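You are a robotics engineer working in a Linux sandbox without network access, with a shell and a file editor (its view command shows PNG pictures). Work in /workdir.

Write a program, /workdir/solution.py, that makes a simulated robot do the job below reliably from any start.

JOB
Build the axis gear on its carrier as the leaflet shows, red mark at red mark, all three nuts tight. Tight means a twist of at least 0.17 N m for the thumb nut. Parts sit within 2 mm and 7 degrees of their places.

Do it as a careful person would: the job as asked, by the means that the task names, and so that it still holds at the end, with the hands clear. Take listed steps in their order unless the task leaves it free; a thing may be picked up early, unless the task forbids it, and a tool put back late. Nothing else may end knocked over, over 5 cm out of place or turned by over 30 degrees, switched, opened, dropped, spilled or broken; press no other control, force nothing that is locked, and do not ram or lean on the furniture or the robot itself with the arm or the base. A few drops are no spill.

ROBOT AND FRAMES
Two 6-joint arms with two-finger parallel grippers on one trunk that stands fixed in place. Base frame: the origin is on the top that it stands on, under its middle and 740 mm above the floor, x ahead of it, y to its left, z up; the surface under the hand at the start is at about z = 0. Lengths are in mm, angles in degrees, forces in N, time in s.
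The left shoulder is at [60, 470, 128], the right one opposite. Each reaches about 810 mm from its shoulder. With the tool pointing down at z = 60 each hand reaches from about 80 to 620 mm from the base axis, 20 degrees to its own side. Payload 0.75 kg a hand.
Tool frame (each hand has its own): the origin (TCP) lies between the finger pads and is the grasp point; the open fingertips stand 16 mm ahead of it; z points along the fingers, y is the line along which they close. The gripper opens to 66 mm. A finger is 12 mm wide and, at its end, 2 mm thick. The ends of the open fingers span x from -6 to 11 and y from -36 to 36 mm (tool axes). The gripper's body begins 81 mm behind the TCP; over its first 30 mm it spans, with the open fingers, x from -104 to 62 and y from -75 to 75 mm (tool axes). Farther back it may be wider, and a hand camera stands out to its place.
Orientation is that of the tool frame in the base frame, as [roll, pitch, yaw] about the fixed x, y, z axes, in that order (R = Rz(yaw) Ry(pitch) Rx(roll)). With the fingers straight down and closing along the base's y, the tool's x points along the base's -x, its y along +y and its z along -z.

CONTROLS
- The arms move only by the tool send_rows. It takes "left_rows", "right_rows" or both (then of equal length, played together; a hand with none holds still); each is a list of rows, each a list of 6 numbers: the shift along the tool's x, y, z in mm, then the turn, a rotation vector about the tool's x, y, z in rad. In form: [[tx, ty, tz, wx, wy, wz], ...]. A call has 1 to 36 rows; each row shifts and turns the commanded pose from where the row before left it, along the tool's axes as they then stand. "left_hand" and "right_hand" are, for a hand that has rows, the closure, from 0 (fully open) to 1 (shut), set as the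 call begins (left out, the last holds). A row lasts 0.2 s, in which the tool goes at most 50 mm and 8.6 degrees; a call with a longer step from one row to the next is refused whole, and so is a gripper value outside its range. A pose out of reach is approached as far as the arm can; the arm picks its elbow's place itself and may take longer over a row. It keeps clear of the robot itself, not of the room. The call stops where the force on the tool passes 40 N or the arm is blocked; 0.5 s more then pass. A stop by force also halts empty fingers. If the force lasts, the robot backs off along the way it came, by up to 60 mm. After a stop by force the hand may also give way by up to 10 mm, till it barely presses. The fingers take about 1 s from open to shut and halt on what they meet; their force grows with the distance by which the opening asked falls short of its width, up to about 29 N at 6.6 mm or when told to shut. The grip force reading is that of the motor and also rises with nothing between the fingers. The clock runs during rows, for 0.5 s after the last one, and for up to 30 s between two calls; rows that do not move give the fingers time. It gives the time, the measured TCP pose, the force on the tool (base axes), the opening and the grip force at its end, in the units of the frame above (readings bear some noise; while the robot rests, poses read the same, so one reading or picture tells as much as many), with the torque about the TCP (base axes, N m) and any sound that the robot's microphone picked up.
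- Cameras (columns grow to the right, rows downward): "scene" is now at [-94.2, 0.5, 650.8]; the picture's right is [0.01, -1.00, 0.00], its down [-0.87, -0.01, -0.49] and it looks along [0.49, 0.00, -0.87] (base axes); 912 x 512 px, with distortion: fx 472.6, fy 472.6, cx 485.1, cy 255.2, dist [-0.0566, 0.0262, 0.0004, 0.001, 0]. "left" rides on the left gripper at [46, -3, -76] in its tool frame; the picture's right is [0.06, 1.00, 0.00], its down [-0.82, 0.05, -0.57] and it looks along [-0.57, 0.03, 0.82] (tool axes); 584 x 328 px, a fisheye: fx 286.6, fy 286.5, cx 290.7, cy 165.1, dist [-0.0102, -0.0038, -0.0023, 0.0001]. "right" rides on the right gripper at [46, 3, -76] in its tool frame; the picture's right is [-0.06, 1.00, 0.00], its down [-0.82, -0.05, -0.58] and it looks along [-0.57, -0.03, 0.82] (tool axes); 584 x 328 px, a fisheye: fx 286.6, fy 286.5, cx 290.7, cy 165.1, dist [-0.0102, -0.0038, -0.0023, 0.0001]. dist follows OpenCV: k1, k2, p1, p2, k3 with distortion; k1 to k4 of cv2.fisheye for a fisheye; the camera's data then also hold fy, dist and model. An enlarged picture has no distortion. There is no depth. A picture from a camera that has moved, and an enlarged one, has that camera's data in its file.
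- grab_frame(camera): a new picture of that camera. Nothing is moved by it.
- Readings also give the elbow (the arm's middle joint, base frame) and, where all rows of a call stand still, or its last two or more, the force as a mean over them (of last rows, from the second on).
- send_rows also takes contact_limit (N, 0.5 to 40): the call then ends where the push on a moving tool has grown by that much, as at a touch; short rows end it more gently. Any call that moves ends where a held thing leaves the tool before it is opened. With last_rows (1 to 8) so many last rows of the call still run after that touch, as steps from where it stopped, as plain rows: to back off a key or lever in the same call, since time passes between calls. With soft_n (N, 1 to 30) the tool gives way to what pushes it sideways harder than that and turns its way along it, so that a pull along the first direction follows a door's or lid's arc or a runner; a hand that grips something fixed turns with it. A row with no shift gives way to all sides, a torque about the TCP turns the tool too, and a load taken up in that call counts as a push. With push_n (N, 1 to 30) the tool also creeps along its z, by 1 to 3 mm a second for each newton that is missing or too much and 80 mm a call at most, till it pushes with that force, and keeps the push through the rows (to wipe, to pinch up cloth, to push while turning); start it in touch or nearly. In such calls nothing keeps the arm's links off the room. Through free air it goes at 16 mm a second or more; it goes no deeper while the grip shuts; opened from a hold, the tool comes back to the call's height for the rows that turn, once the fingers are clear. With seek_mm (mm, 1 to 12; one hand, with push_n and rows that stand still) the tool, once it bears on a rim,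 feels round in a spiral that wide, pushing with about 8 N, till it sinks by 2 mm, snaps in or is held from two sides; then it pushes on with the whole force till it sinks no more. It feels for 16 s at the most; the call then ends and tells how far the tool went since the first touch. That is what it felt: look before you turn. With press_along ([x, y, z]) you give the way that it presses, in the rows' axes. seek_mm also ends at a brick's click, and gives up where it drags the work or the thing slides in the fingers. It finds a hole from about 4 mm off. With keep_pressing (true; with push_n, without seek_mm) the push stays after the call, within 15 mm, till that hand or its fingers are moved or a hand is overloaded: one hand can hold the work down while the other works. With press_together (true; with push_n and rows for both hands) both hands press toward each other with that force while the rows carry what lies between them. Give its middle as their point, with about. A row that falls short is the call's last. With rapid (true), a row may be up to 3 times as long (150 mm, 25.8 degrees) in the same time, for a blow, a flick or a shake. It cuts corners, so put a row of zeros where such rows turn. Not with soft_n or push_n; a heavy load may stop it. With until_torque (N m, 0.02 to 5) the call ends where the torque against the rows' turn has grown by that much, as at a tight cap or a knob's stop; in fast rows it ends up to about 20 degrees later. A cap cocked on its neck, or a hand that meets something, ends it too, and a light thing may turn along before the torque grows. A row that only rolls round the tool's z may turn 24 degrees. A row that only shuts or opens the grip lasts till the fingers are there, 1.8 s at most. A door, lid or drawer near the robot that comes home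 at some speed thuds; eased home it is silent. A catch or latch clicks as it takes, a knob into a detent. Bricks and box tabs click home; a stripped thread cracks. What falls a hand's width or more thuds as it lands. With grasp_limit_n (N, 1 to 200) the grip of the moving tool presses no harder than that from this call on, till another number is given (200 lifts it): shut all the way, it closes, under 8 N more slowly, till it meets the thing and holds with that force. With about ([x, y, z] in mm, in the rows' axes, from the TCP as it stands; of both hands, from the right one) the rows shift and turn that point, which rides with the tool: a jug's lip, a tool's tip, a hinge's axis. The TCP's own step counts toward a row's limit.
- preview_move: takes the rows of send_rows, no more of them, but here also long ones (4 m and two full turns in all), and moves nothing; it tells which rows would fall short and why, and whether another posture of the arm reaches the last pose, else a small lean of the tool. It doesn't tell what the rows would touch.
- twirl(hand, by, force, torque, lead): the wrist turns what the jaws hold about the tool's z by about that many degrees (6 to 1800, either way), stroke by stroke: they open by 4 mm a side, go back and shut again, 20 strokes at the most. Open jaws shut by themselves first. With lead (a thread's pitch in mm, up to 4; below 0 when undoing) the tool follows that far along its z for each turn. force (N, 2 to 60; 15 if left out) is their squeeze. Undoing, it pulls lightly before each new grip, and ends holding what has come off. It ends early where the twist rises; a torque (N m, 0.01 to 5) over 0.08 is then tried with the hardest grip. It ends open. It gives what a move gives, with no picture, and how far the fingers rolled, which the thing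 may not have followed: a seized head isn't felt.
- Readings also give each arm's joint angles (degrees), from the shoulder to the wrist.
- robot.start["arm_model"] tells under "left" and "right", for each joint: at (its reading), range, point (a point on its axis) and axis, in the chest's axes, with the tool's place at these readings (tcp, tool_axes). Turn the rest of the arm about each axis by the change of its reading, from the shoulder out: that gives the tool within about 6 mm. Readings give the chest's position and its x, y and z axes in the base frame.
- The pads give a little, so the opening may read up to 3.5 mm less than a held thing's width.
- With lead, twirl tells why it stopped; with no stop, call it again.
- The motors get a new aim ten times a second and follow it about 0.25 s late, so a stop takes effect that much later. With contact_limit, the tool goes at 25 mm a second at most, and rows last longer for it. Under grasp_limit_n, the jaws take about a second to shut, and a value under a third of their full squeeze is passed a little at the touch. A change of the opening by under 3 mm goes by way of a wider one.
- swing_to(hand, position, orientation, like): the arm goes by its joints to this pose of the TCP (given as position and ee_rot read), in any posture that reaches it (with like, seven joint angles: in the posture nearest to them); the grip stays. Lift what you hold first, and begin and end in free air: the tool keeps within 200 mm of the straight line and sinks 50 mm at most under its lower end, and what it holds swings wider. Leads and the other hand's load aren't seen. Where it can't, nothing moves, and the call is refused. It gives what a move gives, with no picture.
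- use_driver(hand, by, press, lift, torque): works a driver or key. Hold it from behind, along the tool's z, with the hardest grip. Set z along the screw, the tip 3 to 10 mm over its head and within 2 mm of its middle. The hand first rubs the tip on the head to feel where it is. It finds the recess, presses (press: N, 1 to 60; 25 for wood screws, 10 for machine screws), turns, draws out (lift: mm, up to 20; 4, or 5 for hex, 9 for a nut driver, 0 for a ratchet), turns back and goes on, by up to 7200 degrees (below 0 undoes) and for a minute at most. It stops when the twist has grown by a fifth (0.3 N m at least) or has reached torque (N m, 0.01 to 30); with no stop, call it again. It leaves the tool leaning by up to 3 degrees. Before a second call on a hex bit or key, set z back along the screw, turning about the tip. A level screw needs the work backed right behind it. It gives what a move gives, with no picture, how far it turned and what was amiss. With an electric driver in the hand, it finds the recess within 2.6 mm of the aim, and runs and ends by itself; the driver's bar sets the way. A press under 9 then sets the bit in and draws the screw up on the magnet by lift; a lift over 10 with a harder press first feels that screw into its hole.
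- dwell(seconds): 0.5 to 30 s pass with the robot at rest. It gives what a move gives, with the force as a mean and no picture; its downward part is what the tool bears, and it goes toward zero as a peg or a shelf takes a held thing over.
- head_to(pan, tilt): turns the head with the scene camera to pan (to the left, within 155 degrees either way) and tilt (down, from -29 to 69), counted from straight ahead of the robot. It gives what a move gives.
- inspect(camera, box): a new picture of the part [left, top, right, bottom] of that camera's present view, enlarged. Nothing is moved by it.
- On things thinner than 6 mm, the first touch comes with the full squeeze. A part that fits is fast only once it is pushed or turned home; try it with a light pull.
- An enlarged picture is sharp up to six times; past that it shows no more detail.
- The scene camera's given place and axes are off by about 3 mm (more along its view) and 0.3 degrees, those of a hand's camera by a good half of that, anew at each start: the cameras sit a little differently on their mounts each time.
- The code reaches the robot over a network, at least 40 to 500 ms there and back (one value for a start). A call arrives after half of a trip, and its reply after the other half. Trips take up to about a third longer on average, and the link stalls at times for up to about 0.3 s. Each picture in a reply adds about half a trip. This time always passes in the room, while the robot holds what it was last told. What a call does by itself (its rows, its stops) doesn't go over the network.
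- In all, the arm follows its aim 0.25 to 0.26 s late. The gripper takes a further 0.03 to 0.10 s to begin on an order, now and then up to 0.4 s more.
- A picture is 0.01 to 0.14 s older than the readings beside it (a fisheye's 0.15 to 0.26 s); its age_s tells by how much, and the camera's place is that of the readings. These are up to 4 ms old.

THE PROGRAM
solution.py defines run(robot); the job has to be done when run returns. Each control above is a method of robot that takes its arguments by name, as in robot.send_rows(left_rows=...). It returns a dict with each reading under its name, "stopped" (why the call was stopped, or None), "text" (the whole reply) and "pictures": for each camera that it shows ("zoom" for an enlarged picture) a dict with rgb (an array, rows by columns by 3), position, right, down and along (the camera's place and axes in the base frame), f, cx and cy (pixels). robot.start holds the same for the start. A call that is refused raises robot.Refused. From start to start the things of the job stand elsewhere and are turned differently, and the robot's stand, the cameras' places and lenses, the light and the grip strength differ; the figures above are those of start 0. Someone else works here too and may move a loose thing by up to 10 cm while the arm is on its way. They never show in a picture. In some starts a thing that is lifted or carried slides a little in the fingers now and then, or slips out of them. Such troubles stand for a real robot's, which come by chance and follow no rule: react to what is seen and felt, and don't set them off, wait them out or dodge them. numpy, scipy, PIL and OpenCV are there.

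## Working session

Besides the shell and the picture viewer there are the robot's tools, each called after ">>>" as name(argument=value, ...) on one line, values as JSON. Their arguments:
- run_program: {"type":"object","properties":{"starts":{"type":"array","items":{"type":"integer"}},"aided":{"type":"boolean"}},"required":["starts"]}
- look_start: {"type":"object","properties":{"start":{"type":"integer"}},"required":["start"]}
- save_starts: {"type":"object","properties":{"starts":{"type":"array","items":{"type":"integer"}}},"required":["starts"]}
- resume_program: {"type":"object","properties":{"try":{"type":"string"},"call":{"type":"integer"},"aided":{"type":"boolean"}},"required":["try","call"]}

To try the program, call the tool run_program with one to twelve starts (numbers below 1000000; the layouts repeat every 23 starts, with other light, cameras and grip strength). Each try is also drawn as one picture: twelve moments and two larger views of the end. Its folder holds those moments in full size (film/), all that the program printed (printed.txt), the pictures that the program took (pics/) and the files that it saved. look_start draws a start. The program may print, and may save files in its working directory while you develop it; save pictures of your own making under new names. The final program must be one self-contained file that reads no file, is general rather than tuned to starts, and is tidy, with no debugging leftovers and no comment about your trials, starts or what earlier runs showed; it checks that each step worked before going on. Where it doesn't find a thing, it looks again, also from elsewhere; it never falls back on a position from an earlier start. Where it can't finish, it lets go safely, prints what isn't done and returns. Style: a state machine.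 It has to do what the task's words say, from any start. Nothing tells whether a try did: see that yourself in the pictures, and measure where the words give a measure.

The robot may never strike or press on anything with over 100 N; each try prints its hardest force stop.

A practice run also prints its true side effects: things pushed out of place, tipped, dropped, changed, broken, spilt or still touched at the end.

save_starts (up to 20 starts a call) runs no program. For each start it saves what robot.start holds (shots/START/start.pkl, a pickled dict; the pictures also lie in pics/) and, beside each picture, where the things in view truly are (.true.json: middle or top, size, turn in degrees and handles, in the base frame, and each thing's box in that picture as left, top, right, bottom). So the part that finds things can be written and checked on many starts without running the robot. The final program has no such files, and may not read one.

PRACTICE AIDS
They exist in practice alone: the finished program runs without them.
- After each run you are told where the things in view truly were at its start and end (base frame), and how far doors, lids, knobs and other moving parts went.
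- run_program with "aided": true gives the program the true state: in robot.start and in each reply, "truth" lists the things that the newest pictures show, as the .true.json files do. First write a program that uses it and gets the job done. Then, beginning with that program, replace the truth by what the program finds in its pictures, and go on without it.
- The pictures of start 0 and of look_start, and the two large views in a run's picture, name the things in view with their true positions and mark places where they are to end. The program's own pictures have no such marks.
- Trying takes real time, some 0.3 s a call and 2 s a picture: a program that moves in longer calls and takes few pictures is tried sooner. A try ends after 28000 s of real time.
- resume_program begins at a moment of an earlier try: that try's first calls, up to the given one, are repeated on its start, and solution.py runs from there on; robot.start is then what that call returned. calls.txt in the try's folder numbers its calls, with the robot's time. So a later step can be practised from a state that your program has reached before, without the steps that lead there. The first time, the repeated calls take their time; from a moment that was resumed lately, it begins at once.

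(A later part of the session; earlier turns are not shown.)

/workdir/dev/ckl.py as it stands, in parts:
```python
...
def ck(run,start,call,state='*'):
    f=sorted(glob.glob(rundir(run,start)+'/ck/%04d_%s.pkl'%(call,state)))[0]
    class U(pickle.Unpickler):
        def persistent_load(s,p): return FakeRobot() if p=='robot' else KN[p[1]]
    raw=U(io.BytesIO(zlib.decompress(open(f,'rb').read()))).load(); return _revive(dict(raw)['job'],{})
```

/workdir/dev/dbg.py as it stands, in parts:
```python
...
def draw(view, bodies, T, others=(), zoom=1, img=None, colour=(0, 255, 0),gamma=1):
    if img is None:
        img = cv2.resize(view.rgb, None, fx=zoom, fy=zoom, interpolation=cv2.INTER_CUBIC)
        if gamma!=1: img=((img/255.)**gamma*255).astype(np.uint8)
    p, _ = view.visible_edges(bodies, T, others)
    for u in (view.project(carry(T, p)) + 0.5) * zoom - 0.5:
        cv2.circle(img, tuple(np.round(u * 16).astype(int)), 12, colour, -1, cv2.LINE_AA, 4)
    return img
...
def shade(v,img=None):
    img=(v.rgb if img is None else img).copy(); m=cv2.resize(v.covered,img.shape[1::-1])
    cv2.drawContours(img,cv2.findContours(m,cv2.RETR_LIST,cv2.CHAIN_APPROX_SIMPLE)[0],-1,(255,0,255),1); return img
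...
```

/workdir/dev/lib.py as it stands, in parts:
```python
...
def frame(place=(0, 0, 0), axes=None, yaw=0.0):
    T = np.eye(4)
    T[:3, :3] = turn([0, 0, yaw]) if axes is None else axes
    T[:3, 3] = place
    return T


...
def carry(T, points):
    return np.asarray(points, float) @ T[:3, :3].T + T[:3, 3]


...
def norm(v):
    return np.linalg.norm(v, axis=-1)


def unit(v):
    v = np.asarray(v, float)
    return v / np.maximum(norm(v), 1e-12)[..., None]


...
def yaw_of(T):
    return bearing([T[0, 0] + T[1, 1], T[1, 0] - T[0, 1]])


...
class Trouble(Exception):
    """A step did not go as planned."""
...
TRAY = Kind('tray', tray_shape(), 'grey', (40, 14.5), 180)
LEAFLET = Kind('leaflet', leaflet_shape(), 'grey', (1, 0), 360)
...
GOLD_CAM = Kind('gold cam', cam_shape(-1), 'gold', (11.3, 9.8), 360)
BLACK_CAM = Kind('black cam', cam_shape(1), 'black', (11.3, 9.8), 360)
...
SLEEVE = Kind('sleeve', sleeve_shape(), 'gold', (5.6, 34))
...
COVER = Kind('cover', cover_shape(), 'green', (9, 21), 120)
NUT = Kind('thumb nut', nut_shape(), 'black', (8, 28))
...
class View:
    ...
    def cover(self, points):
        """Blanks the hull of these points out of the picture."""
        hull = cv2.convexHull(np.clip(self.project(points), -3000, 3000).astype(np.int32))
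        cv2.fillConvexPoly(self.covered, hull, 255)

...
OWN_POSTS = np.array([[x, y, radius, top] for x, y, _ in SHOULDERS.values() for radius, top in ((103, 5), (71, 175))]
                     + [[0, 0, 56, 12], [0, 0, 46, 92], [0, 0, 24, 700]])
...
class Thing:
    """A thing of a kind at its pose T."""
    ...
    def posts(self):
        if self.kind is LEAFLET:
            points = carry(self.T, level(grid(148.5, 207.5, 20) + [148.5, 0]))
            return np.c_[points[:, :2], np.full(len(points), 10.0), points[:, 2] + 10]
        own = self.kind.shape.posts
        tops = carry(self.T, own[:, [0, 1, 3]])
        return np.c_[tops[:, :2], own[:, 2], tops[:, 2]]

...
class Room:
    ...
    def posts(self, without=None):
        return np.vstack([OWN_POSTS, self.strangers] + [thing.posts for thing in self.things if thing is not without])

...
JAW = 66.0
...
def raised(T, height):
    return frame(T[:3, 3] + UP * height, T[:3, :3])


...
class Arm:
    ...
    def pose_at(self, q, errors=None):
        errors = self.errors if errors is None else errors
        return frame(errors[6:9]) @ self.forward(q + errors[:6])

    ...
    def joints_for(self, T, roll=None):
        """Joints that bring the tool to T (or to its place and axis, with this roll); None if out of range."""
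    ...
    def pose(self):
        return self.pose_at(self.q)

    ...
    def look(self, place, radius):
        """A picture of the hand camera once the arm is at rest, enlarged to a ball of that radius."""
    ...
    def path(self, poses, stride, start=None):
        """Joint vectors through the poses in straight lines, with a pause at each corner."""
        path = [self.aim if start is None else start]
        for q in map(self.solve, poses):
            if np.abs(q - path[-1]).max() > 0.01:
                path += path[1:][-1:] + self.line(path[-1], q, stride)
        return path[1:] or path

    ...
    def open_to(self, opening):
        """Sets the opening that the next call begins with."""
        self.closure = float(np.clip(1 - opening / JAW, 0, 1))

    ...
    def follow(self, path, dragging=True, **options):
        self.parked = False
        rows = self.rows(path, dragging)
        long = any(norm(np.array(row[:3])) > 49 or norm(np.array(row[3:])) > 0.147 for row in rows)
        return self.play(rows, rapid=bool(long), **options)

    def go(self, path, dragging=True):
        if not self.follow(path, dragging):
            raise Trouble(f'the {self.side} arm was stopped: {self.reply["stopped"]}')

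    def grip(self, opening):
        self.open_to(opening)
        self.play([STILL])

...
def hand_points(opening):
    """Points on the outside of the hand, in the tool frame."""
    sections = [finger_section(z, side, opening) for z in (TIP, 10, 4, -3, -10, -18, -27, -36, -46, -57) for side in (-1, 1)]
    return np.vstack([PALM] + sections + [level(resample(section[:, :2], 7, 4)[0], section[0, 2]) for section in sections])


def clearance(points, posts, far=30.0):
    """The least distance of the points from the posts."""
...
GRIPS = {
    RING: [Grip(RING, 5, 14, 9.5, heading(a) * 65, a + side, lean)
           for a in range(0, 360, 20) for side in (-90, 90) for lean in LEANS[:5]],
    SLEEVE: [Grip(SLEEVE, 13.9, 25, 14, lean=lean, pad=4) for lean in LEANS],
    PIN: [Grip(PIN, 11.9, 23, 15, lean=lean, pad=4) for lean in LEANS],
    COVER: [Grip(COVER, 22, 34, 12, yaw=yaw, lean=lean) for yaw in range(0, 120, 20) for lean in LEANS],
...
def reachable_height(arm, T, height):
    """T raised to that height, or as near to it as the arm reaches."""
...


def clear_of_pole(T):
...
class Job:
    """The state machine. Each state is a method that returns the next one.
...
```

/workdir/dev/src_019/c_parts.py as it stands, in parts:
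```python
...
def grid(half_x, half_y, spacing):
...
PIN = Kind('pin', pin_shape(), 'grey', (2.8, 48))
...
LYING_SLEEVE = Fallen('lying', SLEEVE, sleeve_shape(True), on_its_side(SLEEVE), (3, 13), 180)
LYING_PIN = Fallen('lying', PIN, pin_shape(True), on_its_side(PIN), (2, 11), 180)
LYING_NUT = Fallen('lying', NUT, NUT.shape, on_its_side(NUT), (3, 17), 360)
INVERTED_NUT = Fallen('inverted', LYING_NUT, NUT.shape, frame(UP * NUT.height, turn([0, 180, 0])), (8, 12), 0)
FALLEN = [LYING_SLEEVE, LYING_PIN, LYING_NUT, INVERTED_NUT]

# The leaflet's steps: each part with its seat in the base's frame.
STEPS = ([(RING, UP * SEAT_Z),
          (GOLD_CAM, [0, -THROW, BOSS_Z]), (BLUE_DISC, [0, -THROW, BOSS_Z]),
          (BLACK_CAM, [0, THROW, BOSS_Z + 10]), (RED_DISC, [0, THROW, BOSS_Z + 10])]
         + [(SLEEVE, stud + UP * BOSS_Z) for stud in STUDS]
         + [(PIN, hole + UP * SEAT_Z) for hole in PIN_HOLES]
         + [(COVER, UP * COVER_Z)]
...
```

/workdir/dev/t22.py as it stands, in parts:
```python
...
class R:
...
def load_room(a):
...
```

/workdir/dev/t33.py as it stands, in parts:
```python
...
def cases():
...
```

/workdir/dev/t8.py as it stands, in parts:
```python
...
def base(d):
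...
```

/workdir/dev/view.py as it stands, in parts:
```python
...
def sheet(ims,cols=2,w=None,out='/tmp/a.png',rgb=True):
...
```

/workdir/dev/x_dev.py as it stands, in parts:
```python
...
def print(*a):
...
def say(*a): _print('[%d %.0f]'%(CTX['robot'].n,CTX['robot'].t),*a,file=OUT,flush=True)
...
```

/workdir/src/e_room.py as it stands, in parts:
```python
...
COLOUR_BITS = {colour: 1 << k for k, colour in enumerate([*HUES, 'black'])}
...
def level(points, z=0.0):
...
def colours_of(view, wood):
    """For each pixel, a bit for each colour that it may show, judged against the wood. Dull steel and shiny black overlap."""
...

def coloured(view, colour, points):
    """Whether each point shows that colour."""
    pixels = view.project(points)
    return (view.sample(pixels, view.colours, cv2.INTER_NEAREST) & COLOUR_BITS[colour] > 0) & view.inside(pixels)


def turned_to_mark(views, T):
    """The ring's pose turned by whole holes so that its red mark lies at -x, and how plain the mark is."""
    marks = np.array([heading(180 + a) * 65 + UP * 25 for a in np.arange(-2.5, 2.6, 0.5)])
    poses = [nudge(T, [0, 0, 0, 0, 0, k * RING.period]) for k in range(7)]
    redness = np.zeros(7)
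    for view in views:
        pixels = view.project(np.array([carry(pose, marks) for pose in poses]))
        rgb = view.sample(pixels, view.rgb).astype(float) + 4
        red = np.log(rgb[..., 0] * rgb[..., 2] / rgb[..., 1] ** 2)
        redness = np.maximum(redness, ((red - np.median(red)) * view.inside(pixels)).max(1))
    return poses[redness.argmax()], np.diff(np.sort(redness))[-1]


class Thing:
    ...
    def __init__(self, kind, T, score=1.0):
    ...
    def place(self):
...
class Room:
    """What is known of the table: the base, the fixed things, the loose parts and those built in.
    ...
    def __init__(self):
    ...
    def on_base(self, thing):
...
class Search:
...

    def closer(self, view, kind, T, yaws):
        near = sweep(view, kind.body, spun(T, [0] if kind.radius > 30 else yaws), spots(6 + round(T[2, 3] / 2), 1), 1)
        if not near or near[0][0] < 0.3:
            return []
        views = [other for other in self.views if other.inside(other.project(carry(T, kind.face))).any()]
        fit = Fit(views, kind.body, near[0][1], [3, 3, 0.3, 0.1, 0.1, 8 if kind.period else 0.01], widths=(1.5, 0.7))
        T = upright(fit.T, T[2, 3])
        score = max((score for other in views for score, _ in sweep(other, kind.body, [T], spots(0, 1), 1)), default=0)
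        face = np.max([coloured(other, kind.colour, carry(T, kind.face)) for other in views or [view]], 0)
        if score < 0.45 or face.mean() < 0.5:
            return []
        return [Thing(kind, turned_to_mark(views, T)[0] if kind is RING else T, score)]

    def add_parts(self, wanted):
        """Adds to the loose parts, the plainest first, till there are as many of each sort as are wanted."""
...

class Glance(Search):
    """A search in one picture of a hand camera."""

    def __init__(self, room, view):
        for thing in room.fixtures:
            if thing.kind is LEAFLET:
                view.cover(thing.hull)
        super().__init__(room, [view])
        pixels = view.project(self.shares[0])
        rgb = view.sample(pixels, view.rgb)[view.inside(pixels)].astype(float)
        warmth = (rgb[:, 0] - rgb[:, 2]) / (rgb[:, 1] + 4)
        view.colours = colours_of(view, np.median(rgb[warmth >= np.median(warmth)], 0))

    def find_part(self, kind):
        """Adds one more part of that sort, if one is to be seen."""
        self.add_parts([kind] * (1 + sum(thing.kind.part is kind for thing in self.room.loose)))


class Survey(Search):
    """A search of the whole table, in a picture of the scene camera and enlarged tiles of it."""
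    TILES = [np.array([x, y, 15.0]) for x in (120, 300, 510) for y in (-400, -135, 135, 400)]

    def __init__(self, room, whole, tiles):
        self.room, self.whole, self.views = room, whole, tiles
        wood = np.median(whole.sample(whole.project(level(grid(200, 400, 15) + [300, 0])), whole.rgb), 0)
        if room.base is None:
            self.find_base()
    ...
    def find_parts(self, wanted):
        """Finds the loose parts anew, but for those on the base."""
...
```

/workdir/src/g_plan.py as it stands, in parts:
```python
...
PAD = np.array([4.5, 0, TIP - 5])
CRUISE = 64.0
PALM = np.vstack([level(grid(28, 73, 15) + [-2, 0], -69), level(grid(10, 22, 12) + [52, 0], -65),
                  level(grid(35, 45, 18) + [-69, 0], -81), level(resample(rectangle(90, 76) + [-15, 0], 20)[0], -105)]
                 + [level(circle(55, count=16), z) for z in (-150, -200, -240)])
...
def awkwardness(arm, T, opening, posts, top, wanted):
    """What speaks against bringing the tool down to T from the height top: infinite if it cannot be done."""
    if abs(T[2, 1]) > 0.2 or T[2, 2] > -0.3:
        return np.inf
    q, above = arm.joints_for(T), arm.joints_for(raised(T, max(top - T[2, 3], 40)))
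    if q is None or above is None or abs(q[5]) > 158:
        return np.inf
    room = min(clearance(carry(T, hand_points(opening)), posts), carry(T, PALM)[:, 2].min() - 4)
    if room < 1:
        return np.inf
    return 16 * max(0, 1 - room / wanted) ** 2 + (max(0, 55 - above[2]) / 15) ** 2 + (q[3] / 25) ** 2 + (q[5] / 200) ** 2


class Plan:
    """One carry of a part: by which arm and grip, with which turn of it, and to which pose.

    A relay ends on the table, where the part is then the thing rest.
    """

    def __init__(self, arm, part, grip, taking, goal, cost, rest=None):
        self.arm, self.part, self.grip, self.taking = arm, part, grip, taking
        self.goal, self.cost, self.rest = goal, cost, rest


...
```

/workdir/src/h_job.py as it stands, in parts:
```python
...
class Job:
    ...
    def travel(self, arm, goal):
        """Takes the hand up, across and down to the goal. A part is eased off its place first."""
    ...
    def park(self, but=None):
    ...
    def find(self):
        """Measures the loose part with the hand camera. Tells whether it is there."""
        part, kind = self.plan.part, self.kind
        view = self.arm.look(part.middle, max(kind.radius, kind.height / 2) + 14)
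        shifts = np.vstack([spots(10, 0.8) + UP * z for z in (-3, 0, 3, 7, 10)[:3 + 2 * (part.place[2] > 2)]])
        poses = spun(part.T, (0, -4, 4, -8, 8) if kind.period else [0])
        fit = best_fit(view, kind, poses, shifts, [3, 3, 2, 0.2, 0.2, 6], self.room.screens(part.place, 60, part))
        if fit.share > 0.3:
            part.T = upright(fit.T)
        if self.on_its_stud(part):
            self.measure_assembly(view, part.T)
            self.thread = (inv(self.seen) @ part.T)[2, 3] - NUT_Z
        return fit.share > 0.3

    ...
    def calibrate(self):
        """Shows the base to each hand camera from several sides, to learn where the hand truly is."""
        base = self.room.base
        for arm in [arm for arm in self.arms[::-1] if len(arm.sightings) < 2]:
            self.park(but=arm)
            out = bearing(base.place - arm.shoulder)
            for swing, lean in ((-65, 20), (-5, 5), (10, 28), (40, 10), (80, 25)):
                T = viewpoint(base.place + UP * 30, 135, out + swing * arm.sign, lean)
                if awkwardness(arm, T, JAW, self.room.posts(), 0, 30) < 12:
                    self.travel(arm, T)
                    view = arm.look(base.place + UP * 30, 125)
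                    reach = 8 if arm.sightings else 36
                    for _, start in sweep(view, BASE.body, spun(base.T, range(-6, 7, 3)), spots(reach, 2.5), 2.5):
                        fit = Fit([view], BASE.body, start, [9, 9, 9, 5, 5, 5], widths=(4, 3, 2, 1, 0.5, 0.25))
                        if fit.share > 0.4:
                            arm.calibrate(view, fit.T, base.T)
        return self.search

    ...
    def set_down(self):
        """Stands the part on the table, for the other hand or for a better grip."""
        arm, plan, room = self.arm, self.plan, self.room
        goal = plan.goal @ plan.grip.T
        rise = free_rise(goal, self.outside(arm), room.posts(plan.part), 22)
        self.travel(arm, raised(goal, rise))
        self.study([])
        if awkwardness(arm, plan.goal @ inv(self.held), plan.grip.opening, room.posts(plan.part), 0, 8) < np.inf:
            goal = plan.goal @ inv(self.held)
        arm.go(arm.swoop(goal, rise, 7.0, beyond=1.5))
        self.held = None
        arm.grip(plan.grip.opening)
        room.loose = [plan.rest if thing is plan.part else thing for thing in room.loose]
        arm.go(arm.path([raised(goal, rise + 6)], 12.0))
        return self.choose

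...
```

```bash
cd /workdir/dev; cat > tmp.py <<'EOF'
from t22 import *
import collections
for a,kind,P in (('11',GOLD_CAM,[588,131,0]),('3',BLACK_CAM,[572,159,0]),('5',BLACK_CAM,[130,401,0]),('5',BLACK_CAM,[134,390,0])):
    job=Job(R()); job.room=room=load_room(a)
    for arm in job.arms: arm.wall=620 if arm.side=='right' else 900
    room.loose=[t for t in room.loose if t.kind is not kind]; part=Thing(kind,frame(P)); arm=job.arms[0]; posts=room.posts(); res=[]
    lf=[t for t in room.fixtures if t.kind is LEAFLET][0]; print(a,P,'leaflet',lf.place,yaw_of(lf.T))
    for g in GRIPS[kind]:
        T=part.T@g.T; q=arm.joints_for(T); up=arm.joints_for(raised(T,max(70-T[2,3],40)))
        if q is None or up is None: continue
        pts=carry(T,hand_points(g.opening)); c=[clearance(pts,x) for x in (OWN_POSTS,room.strangers,lf.posts,posts)]
        res.append((c[-1],g.lean,yaw_of(T),*c[:3],q[5]))
    for r in sorted(res)[::-1][:4]: print('   ',np.array(r))
EOF
python tmp.py
```

```text
11 [588, 131, 0] leaflet [537.6  -39.2    8.37] 0.5907912189464981
    [ -9.06  20.   -60.    30.    30.    -9.06 -34.29]
    [ -9.22 -30.    90.    30.    30.    -9.22 104.95]
    [ -9.23  40.   -90.    30.    30.    -9.23 -84.05]
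    [-9.32 40.    0.   30.   30.   -9.32 67.31]
3 [572, 159, 0] leaflet [535.64 -59.42   8.56] 5.166772563370555
    [  -8.34  -30.    180.     30.     30.     -8.34 -125.93]
    [ -8.59  40.   -90.    30.    30.    -8.59 -90.14]
    [-8.69 40.    0.   30.   30.   -8.69 71.61]
    [ -8.77 -30.   120.    30.    30.    -8.77 129.23]
5 [130, 401, 0] leaflet [526.14  27.35   8.78] -4.528169570526213
    [ -2.7  -30.   -30.    -2.7   30.    30.     4.42]
    [ -2.7  -30.   -60.    -2.7   30.    30.    -4.67]
    [ -2.7  -40.     0.    -2.7   30.    30.     9.76]
    [ -2.7  -40.   -30.    -2.7   30.    30.     3.32]
5 [134, 390, 0] leaflet [526.14  27.35   8.78] -4.528169570526213
    [  0.88 -30.   -30.     0.88  30.    30.     5.53]
    [  0.88 -30.   -60.     0.88  30.    30.    -4.1 ]
    [  0.04 -20.   -60.     0.04  30.    30.    -5.58]
    [ -0.25 -20.   -30.    -0.25  30.    30.     7.54]
```

```bash
cd /workdir; python - <<'EOF'
p='/workdir/src/e_room.py'; s=open(p).read()
s=s.replace('''def coloured(view, colour, points):''','''def close_colours(view):
    """The colours of a hand camera's view, whose warmer half is taken to be wood."""
    rgb = view.rgb[::4, ::4][view.covered[::4, ::4] == 0].astype(float)
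    warmth = (rgb[:, 0] - rgb[:, 2]) / (rgb[:, 1] + 30)
    return colours_of(view, np.median(rgb[warmth >= np.median(warmth)], 0))


def coloured(view, colour, points):''')
s=s.replace('''def turned_to_mark(views, T):''','''def streak(view, kind, T):
    """The pose near T of a shiny lying rod, whose edges are lost in reflections, by the streak of its colour; or None."""
    half = np.array([kind.part.height / 2, kind.part.radius])
    around = level(grid(*(half + [9, 6]), 0.7), 1.3 * half[1])
    for _ in range(4):
        hits = coloured(view, kind.colour, carry(T, around))
        points = around[hits, :2] @ [1, 1j]
        if len(points) < 50:
            return None
        middle = points.mean()
        T = T @ frame([middle.real, middle.imag, 0], yaw=np.angle(((points - middle) ** 2).sum(), deg=True) / 2)
    off = np.abs(around[:, :2])
    core, ends, halo = (off < half * [1, 0.4]).all(1), off[:, 0] > 0.7 * half[0], (off > half + 3).any(1)
    return T if min(hits[core].mean(), hits[core & ends].mean() + 0.1) - 3 * hits[halo].mean() > 0.55 else None


def turned_to_mark(views, T):''')
s=s.replace('''    def closer(self, view, kind, T, yaws):
''','''    def closer(self, view, kind, T, yaws):
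        """A list with the part near T, if a closer study bears it out."""
        lying = streak(view, kind, T) if kind in SHINY_RODS else None
        if lying is not None:
            return [Thing(kind, lying, 0.58)]
''')
old=s[s.index("        super().__init__(room, [view])"):s.index("    def find_part(self, kind):")]
s=s.replace(old,'''        super().__init__(room, [view])
        view.colours = close_colours(view)

''')
open(p,'w').write(s)
p='/workdir/src/c_parts.py'; s=open(p).read()
s=s.replace("FALLEN = [LYING_SLEEVE, LYING_PIN, LYING_NUT, INVERTED_NUT]\n","SHINY_RODS = [LYING_SLEEVE, LYING_PIN]\nFALLEN = SHINY_RODS + [LYING_NUT, INVERTED_NUT]\n")
open(p,'w').write(s)
p='/workdir/src/h_job.py'; s=open(p).read()
s=s.replace('''        view = self.arm.look(part.middle, max(kind.radius, kind.height / 2) + 14)
''','''        view = self.arm.look(part.middle, max(kind.radius, kind.height / 2) + 14)
        if kind in SHINY_RODS:
            view.colours = close_colours(view)
            T = streak(view, kind, part.T)
            if T is not None:
                part.T = T
                return True
''')
s=s.replace("plan.grip.opening, room.posts(plan.part), 0, 8) < np.inf:","plan.grip.opening, room.posts(plan.part), 0, 8) < BRUSHING:")
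open(p,'w').write(s)
p='/workdir/src/g_plan.py'; s=open(p).read()
old=s[s.index("    room = min(clearance(carry(T, hand_points(opening)), posts)"):s.index("class Plan:")]
s=s.replace(old,'''    room, palm = clearance(carry(T, hand_points(opening)), posts), carry(T, PALM)[:, 2].min() - 4
    if room < -3 or palm < 1:
        return np.inf
    cramp = 16 * max(0, 1 - min(room, palm) / wanted) ** 2 + BRUSHING * (room < 1)
    return cramp + (max(0, 55 - above[2]) / 15) ** 2 + (q[3] / 25) ** 2 + (q[5] / 200) ** 2


''')
s=s.replace("CRUISE = 64.0\n","CRUISE = 64.0\nBRUSHING = 40.0\n")
open(p,'w').write(s)
EOF
cd dev; cat > t35.py <<'EOF'
from t33 import *
for name,V,places in cases():
    room=Room(); S=Survey(room,V[0],V[1:]); f=S.find_parts([k for k,_ in STEPS])
    print(name,' | '.join('%s %.0f %.0f y%.0f s%.2f'%(t.kind.name,*t.place[:2],yaw_of(t.T),t.score) for t in room.loose if t.kind in FALLEN),'n',len(room.loose),'|| streaks',[(t.kind.name,*t.place[:2].round()) for t in f if abs(t.score-.53)<1e-6])
job=ck(20,122,389,'search'); L=log(20,122); ims=[]
for i in (133,134,135,136):
    v=vw(L[i]); job.room.loose=[t for t in job.room.loose if t.kind.part is not PIN]; n=len(job.room.loose); Glance(job.room,v).find_part(PIN)
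    print(i,[(t.kind.name,t.place,yaw_of(t.T),t.score) for t in job.room.loose[n:]]); img=shade(v)
    for t in job.room.loose[n:]: img=draw(v,t.kind.body,t.T,img=img)
    g=((v.colours&COLOUR_BITS['grey'])>0); w=((v.colours&COLOUR_BITS['wood'])>0); ims+=[img,np.dstack([g*255,w*120,(~g&~w)*255]).astype(np.uint8)]
sheet(ims,4,380)
EOF
python t35.py
```

```text
x lying pin 385 -423 y161 s0.49 | lying pin 444 -443 y161 s0.43 n 14 || streaks []
d2 inverted thumb nut 390 -146 y-0 s0.74 | lying sleeve 355 -347 y45 s0.53 | lying pin 189 239 y161 s0.52 n 19 || streaks [('lying sleeve', np.float64(355.0), np.float64(-347.0)), ('lying sleeve', np.float64(370.0), np.float64(-253.0)), ('lying sleeve', np.float64(400.0), np.float64(4.0)), ('lying sleeve', np.float64(400.0), np.float64(4.0))]
d5 inverted thumb nut 125 -95 y0 s0.70 | inverted thumb nut 98 -269 y-0 s0.70 | lying sleeve 163 148 y21 s0.53 | lying pin 141 -338 y9 s0.53 | lying pin 316 278 y56 s0.53 n 19 || streaks [('lying sleeve', np.float64(163.0), np.float64(148.0)), ('lying sleeve', np.float64(403.0), np.float64(-362.0)), ('lying sleeve', np.float64(403.0), np.float64(-362.0)), ('lying sleeve', np.float64(445.0), np.float64(-185.0)), ('lying pin', np.float64(141.0), np.float64(-338.0)), ('lying pin', np.float64(316.0), np.float64(278.0)), ('lying pin', np.float64(316.0), np.float64(278.0))]
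122 lying pin 70 -50 y68 s0.53 n 5 || streaks [('lying pin', np.float64(70.0), np.float64(-50.0))]
133 []
134 [('lying pin', array([312.95, 146.87,   0.  ]), -6.618316129223988, 0.5299999999999999)]
135 []
136 [('lying pin', array([344.5 ,  36.31,   0.  ]), 121.14665056558016, np.float64(0.4287675963480385))]
```

View /tmp/a.png

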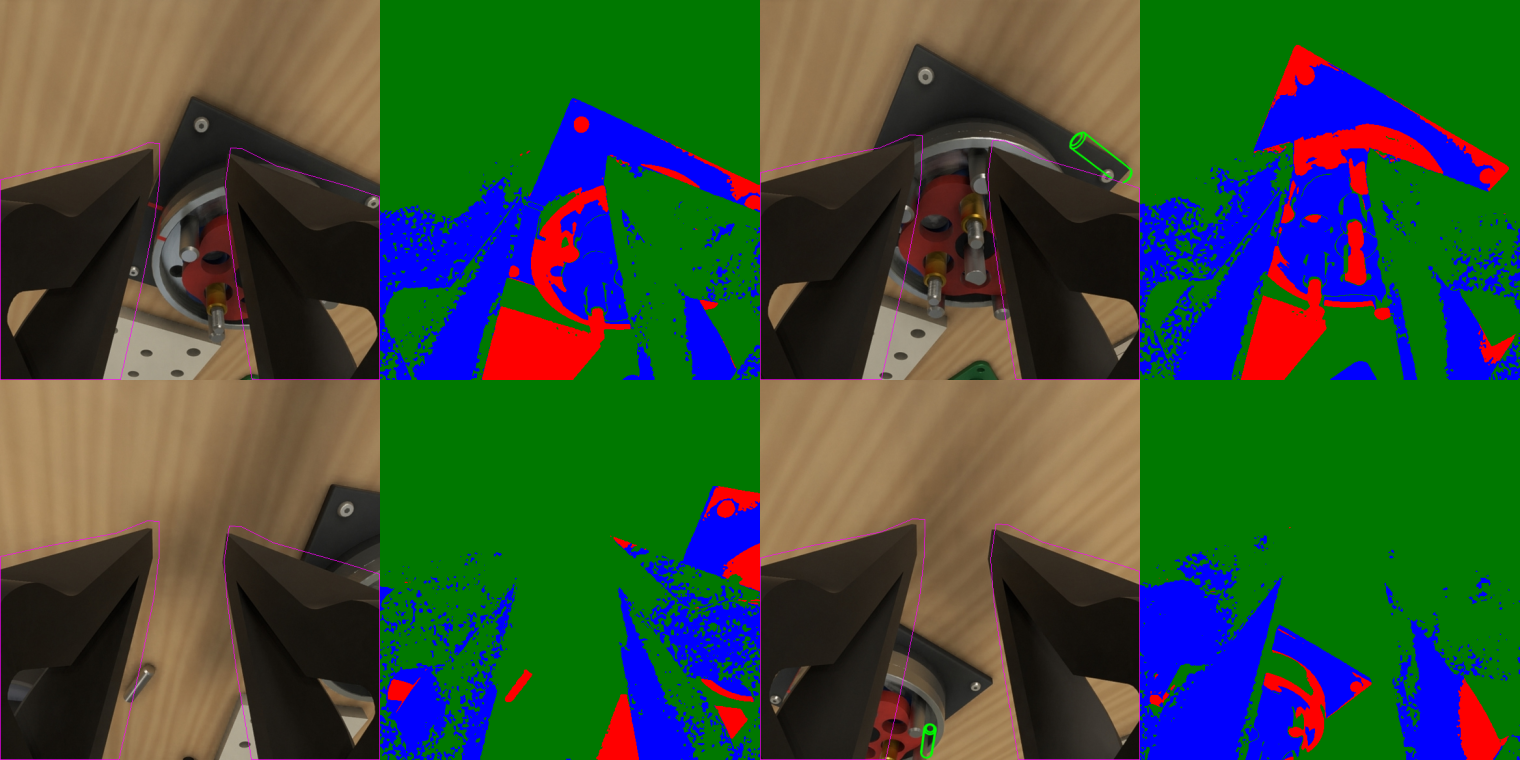

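```bash
cd /workdir; python - <<'EOF'
p='/workdir/src/e_room.py'; s=open(p).read()
old=s[s.index("class Glance(Search):"):s.index("class Survey(Search):")]
s=s.replace(old,'''class Glance(Search):
    """A search in one picture of a hand camera."""

    def __init__(self, room, view):
        for thing in room.things:
            if thing.kind is not TRAY:
                view.cover(thing.hull)
        view.colours = close_colours(view)
        super().__init__(room, [view])

    def find_part(self, kind):
        """Adds one more part of that sort, if one is to be seen. It is then no stranger any more."""
        room, known = self.room, len(self.room.loose)
        self.add_parts([kind] * (1 + sum(thing.kind.part is kind for thing in room.loose)))
        for part in room.loose[known:]:
            room.strangers = room.strangers[norm(room.strangers[:, :2] - part.place[:2]) > kind.radius + kind.height + 10]


''')
s=s.replace('''    rgb = view.rgb[::4, ::4][view.covered[::4, ::4] == 0].astype(float)
    warmth = (rgb[:, 0] - rgb[:, 2]) / (rgb[:, 1] + 30)
    return colours_of(view, np.median(rgb[warmth >= np.median(warmth)], 0))
''','''    rgb = view.rgb[::4, ::4].reshape(-1, 3).astype(float)
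    warmth = (rgb[:, 0] - rgb[:, 2]) / (rgb[:, 1] + 30) - view.covered[::4, ::4].ravel()
    return colours_of(view, np.median(rgb[warmth >= np.percentile(warmth, 75)], 0))
''').replace("whose warmer half is taken to be wood","whose warmest quarter is taken to be wood")
open(p,'w').write(s)
p='/workdir/src/h_job.py'; s=open(p).read()
s=s.replace('''                self.park(but=arm)
                self.travel(arm, T)
                Glance''','''                self.park(but=arm)
                arm.open_to(JAW)
                self.travel(arm, T)
                Glance''')
open(p,'w').write(s)
EOF
cat > dev/x_exp5.py <<'EOF'
import os
START=int(os.getcwd().split('start')[-1])
DROPS={125:(PIN,NUT),126:(PIN,SLEEVE),130:(PIN,NUT),133:(PIN,COVER),135:(NUT,PIN),136:(PIN,SLEEVE)}
BLIND={135:COVER,136:NUT,133:BLACK_CAM}
def PATCH0(job):
    old=Job.bring; done=set()
    def bring(self):
        if self.kind in DROPS.get(START,()) and self.kind not in done:
            done.add(self.kind); arm=self.arm; T=reachable_height(arm,arm.pose_at(arm.aim),arm.pose[2,3]+64); T=clear_of_pole(T)
            arm.go(arm.path([reachable_height(arm,arm.pose_at(arm.aim),T[2,3]),T],20.0)); arm.open_to(40); d=unit((self.room.base.place-T[:3,3])*[1,1,0])
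            arm.follow(arm.path([frame(d*25)@T],12.0)); arm.grip(0); say('dropped',self.kind.name); raise Trouble('injected drop')
        return old(self)
    bring.__name__='bring'; Job.bring=bring
    if START in BLIND:
        fp=Survey.find_parts
        def find_parts(s,w):
            r=fp(s,w); k=BLIND[START]; mine=[t for t in s.room.loose if t.kind is k and not s.room.on_base(t)]
            if mine: t=min(mine,key=lambda t:t.place[1]); s.room.loose.remove(t); say('blinded',k.name,t.place)
            return r
        Survey.find_parts=find_parts
EOF
cd dev; python t35.py | tail -4; python mk.py --x x_exp5.py
```

```text
133 []
134 []
135 []
136 []
['approach', 'begin', 'bring', 'calibrate', 'check', 'choose', 'finish', 'grasp', 'insert', 'let_go', 'recover', 'release', 'screw', 'search', 'set_down', 'survey', 'tighten']
```

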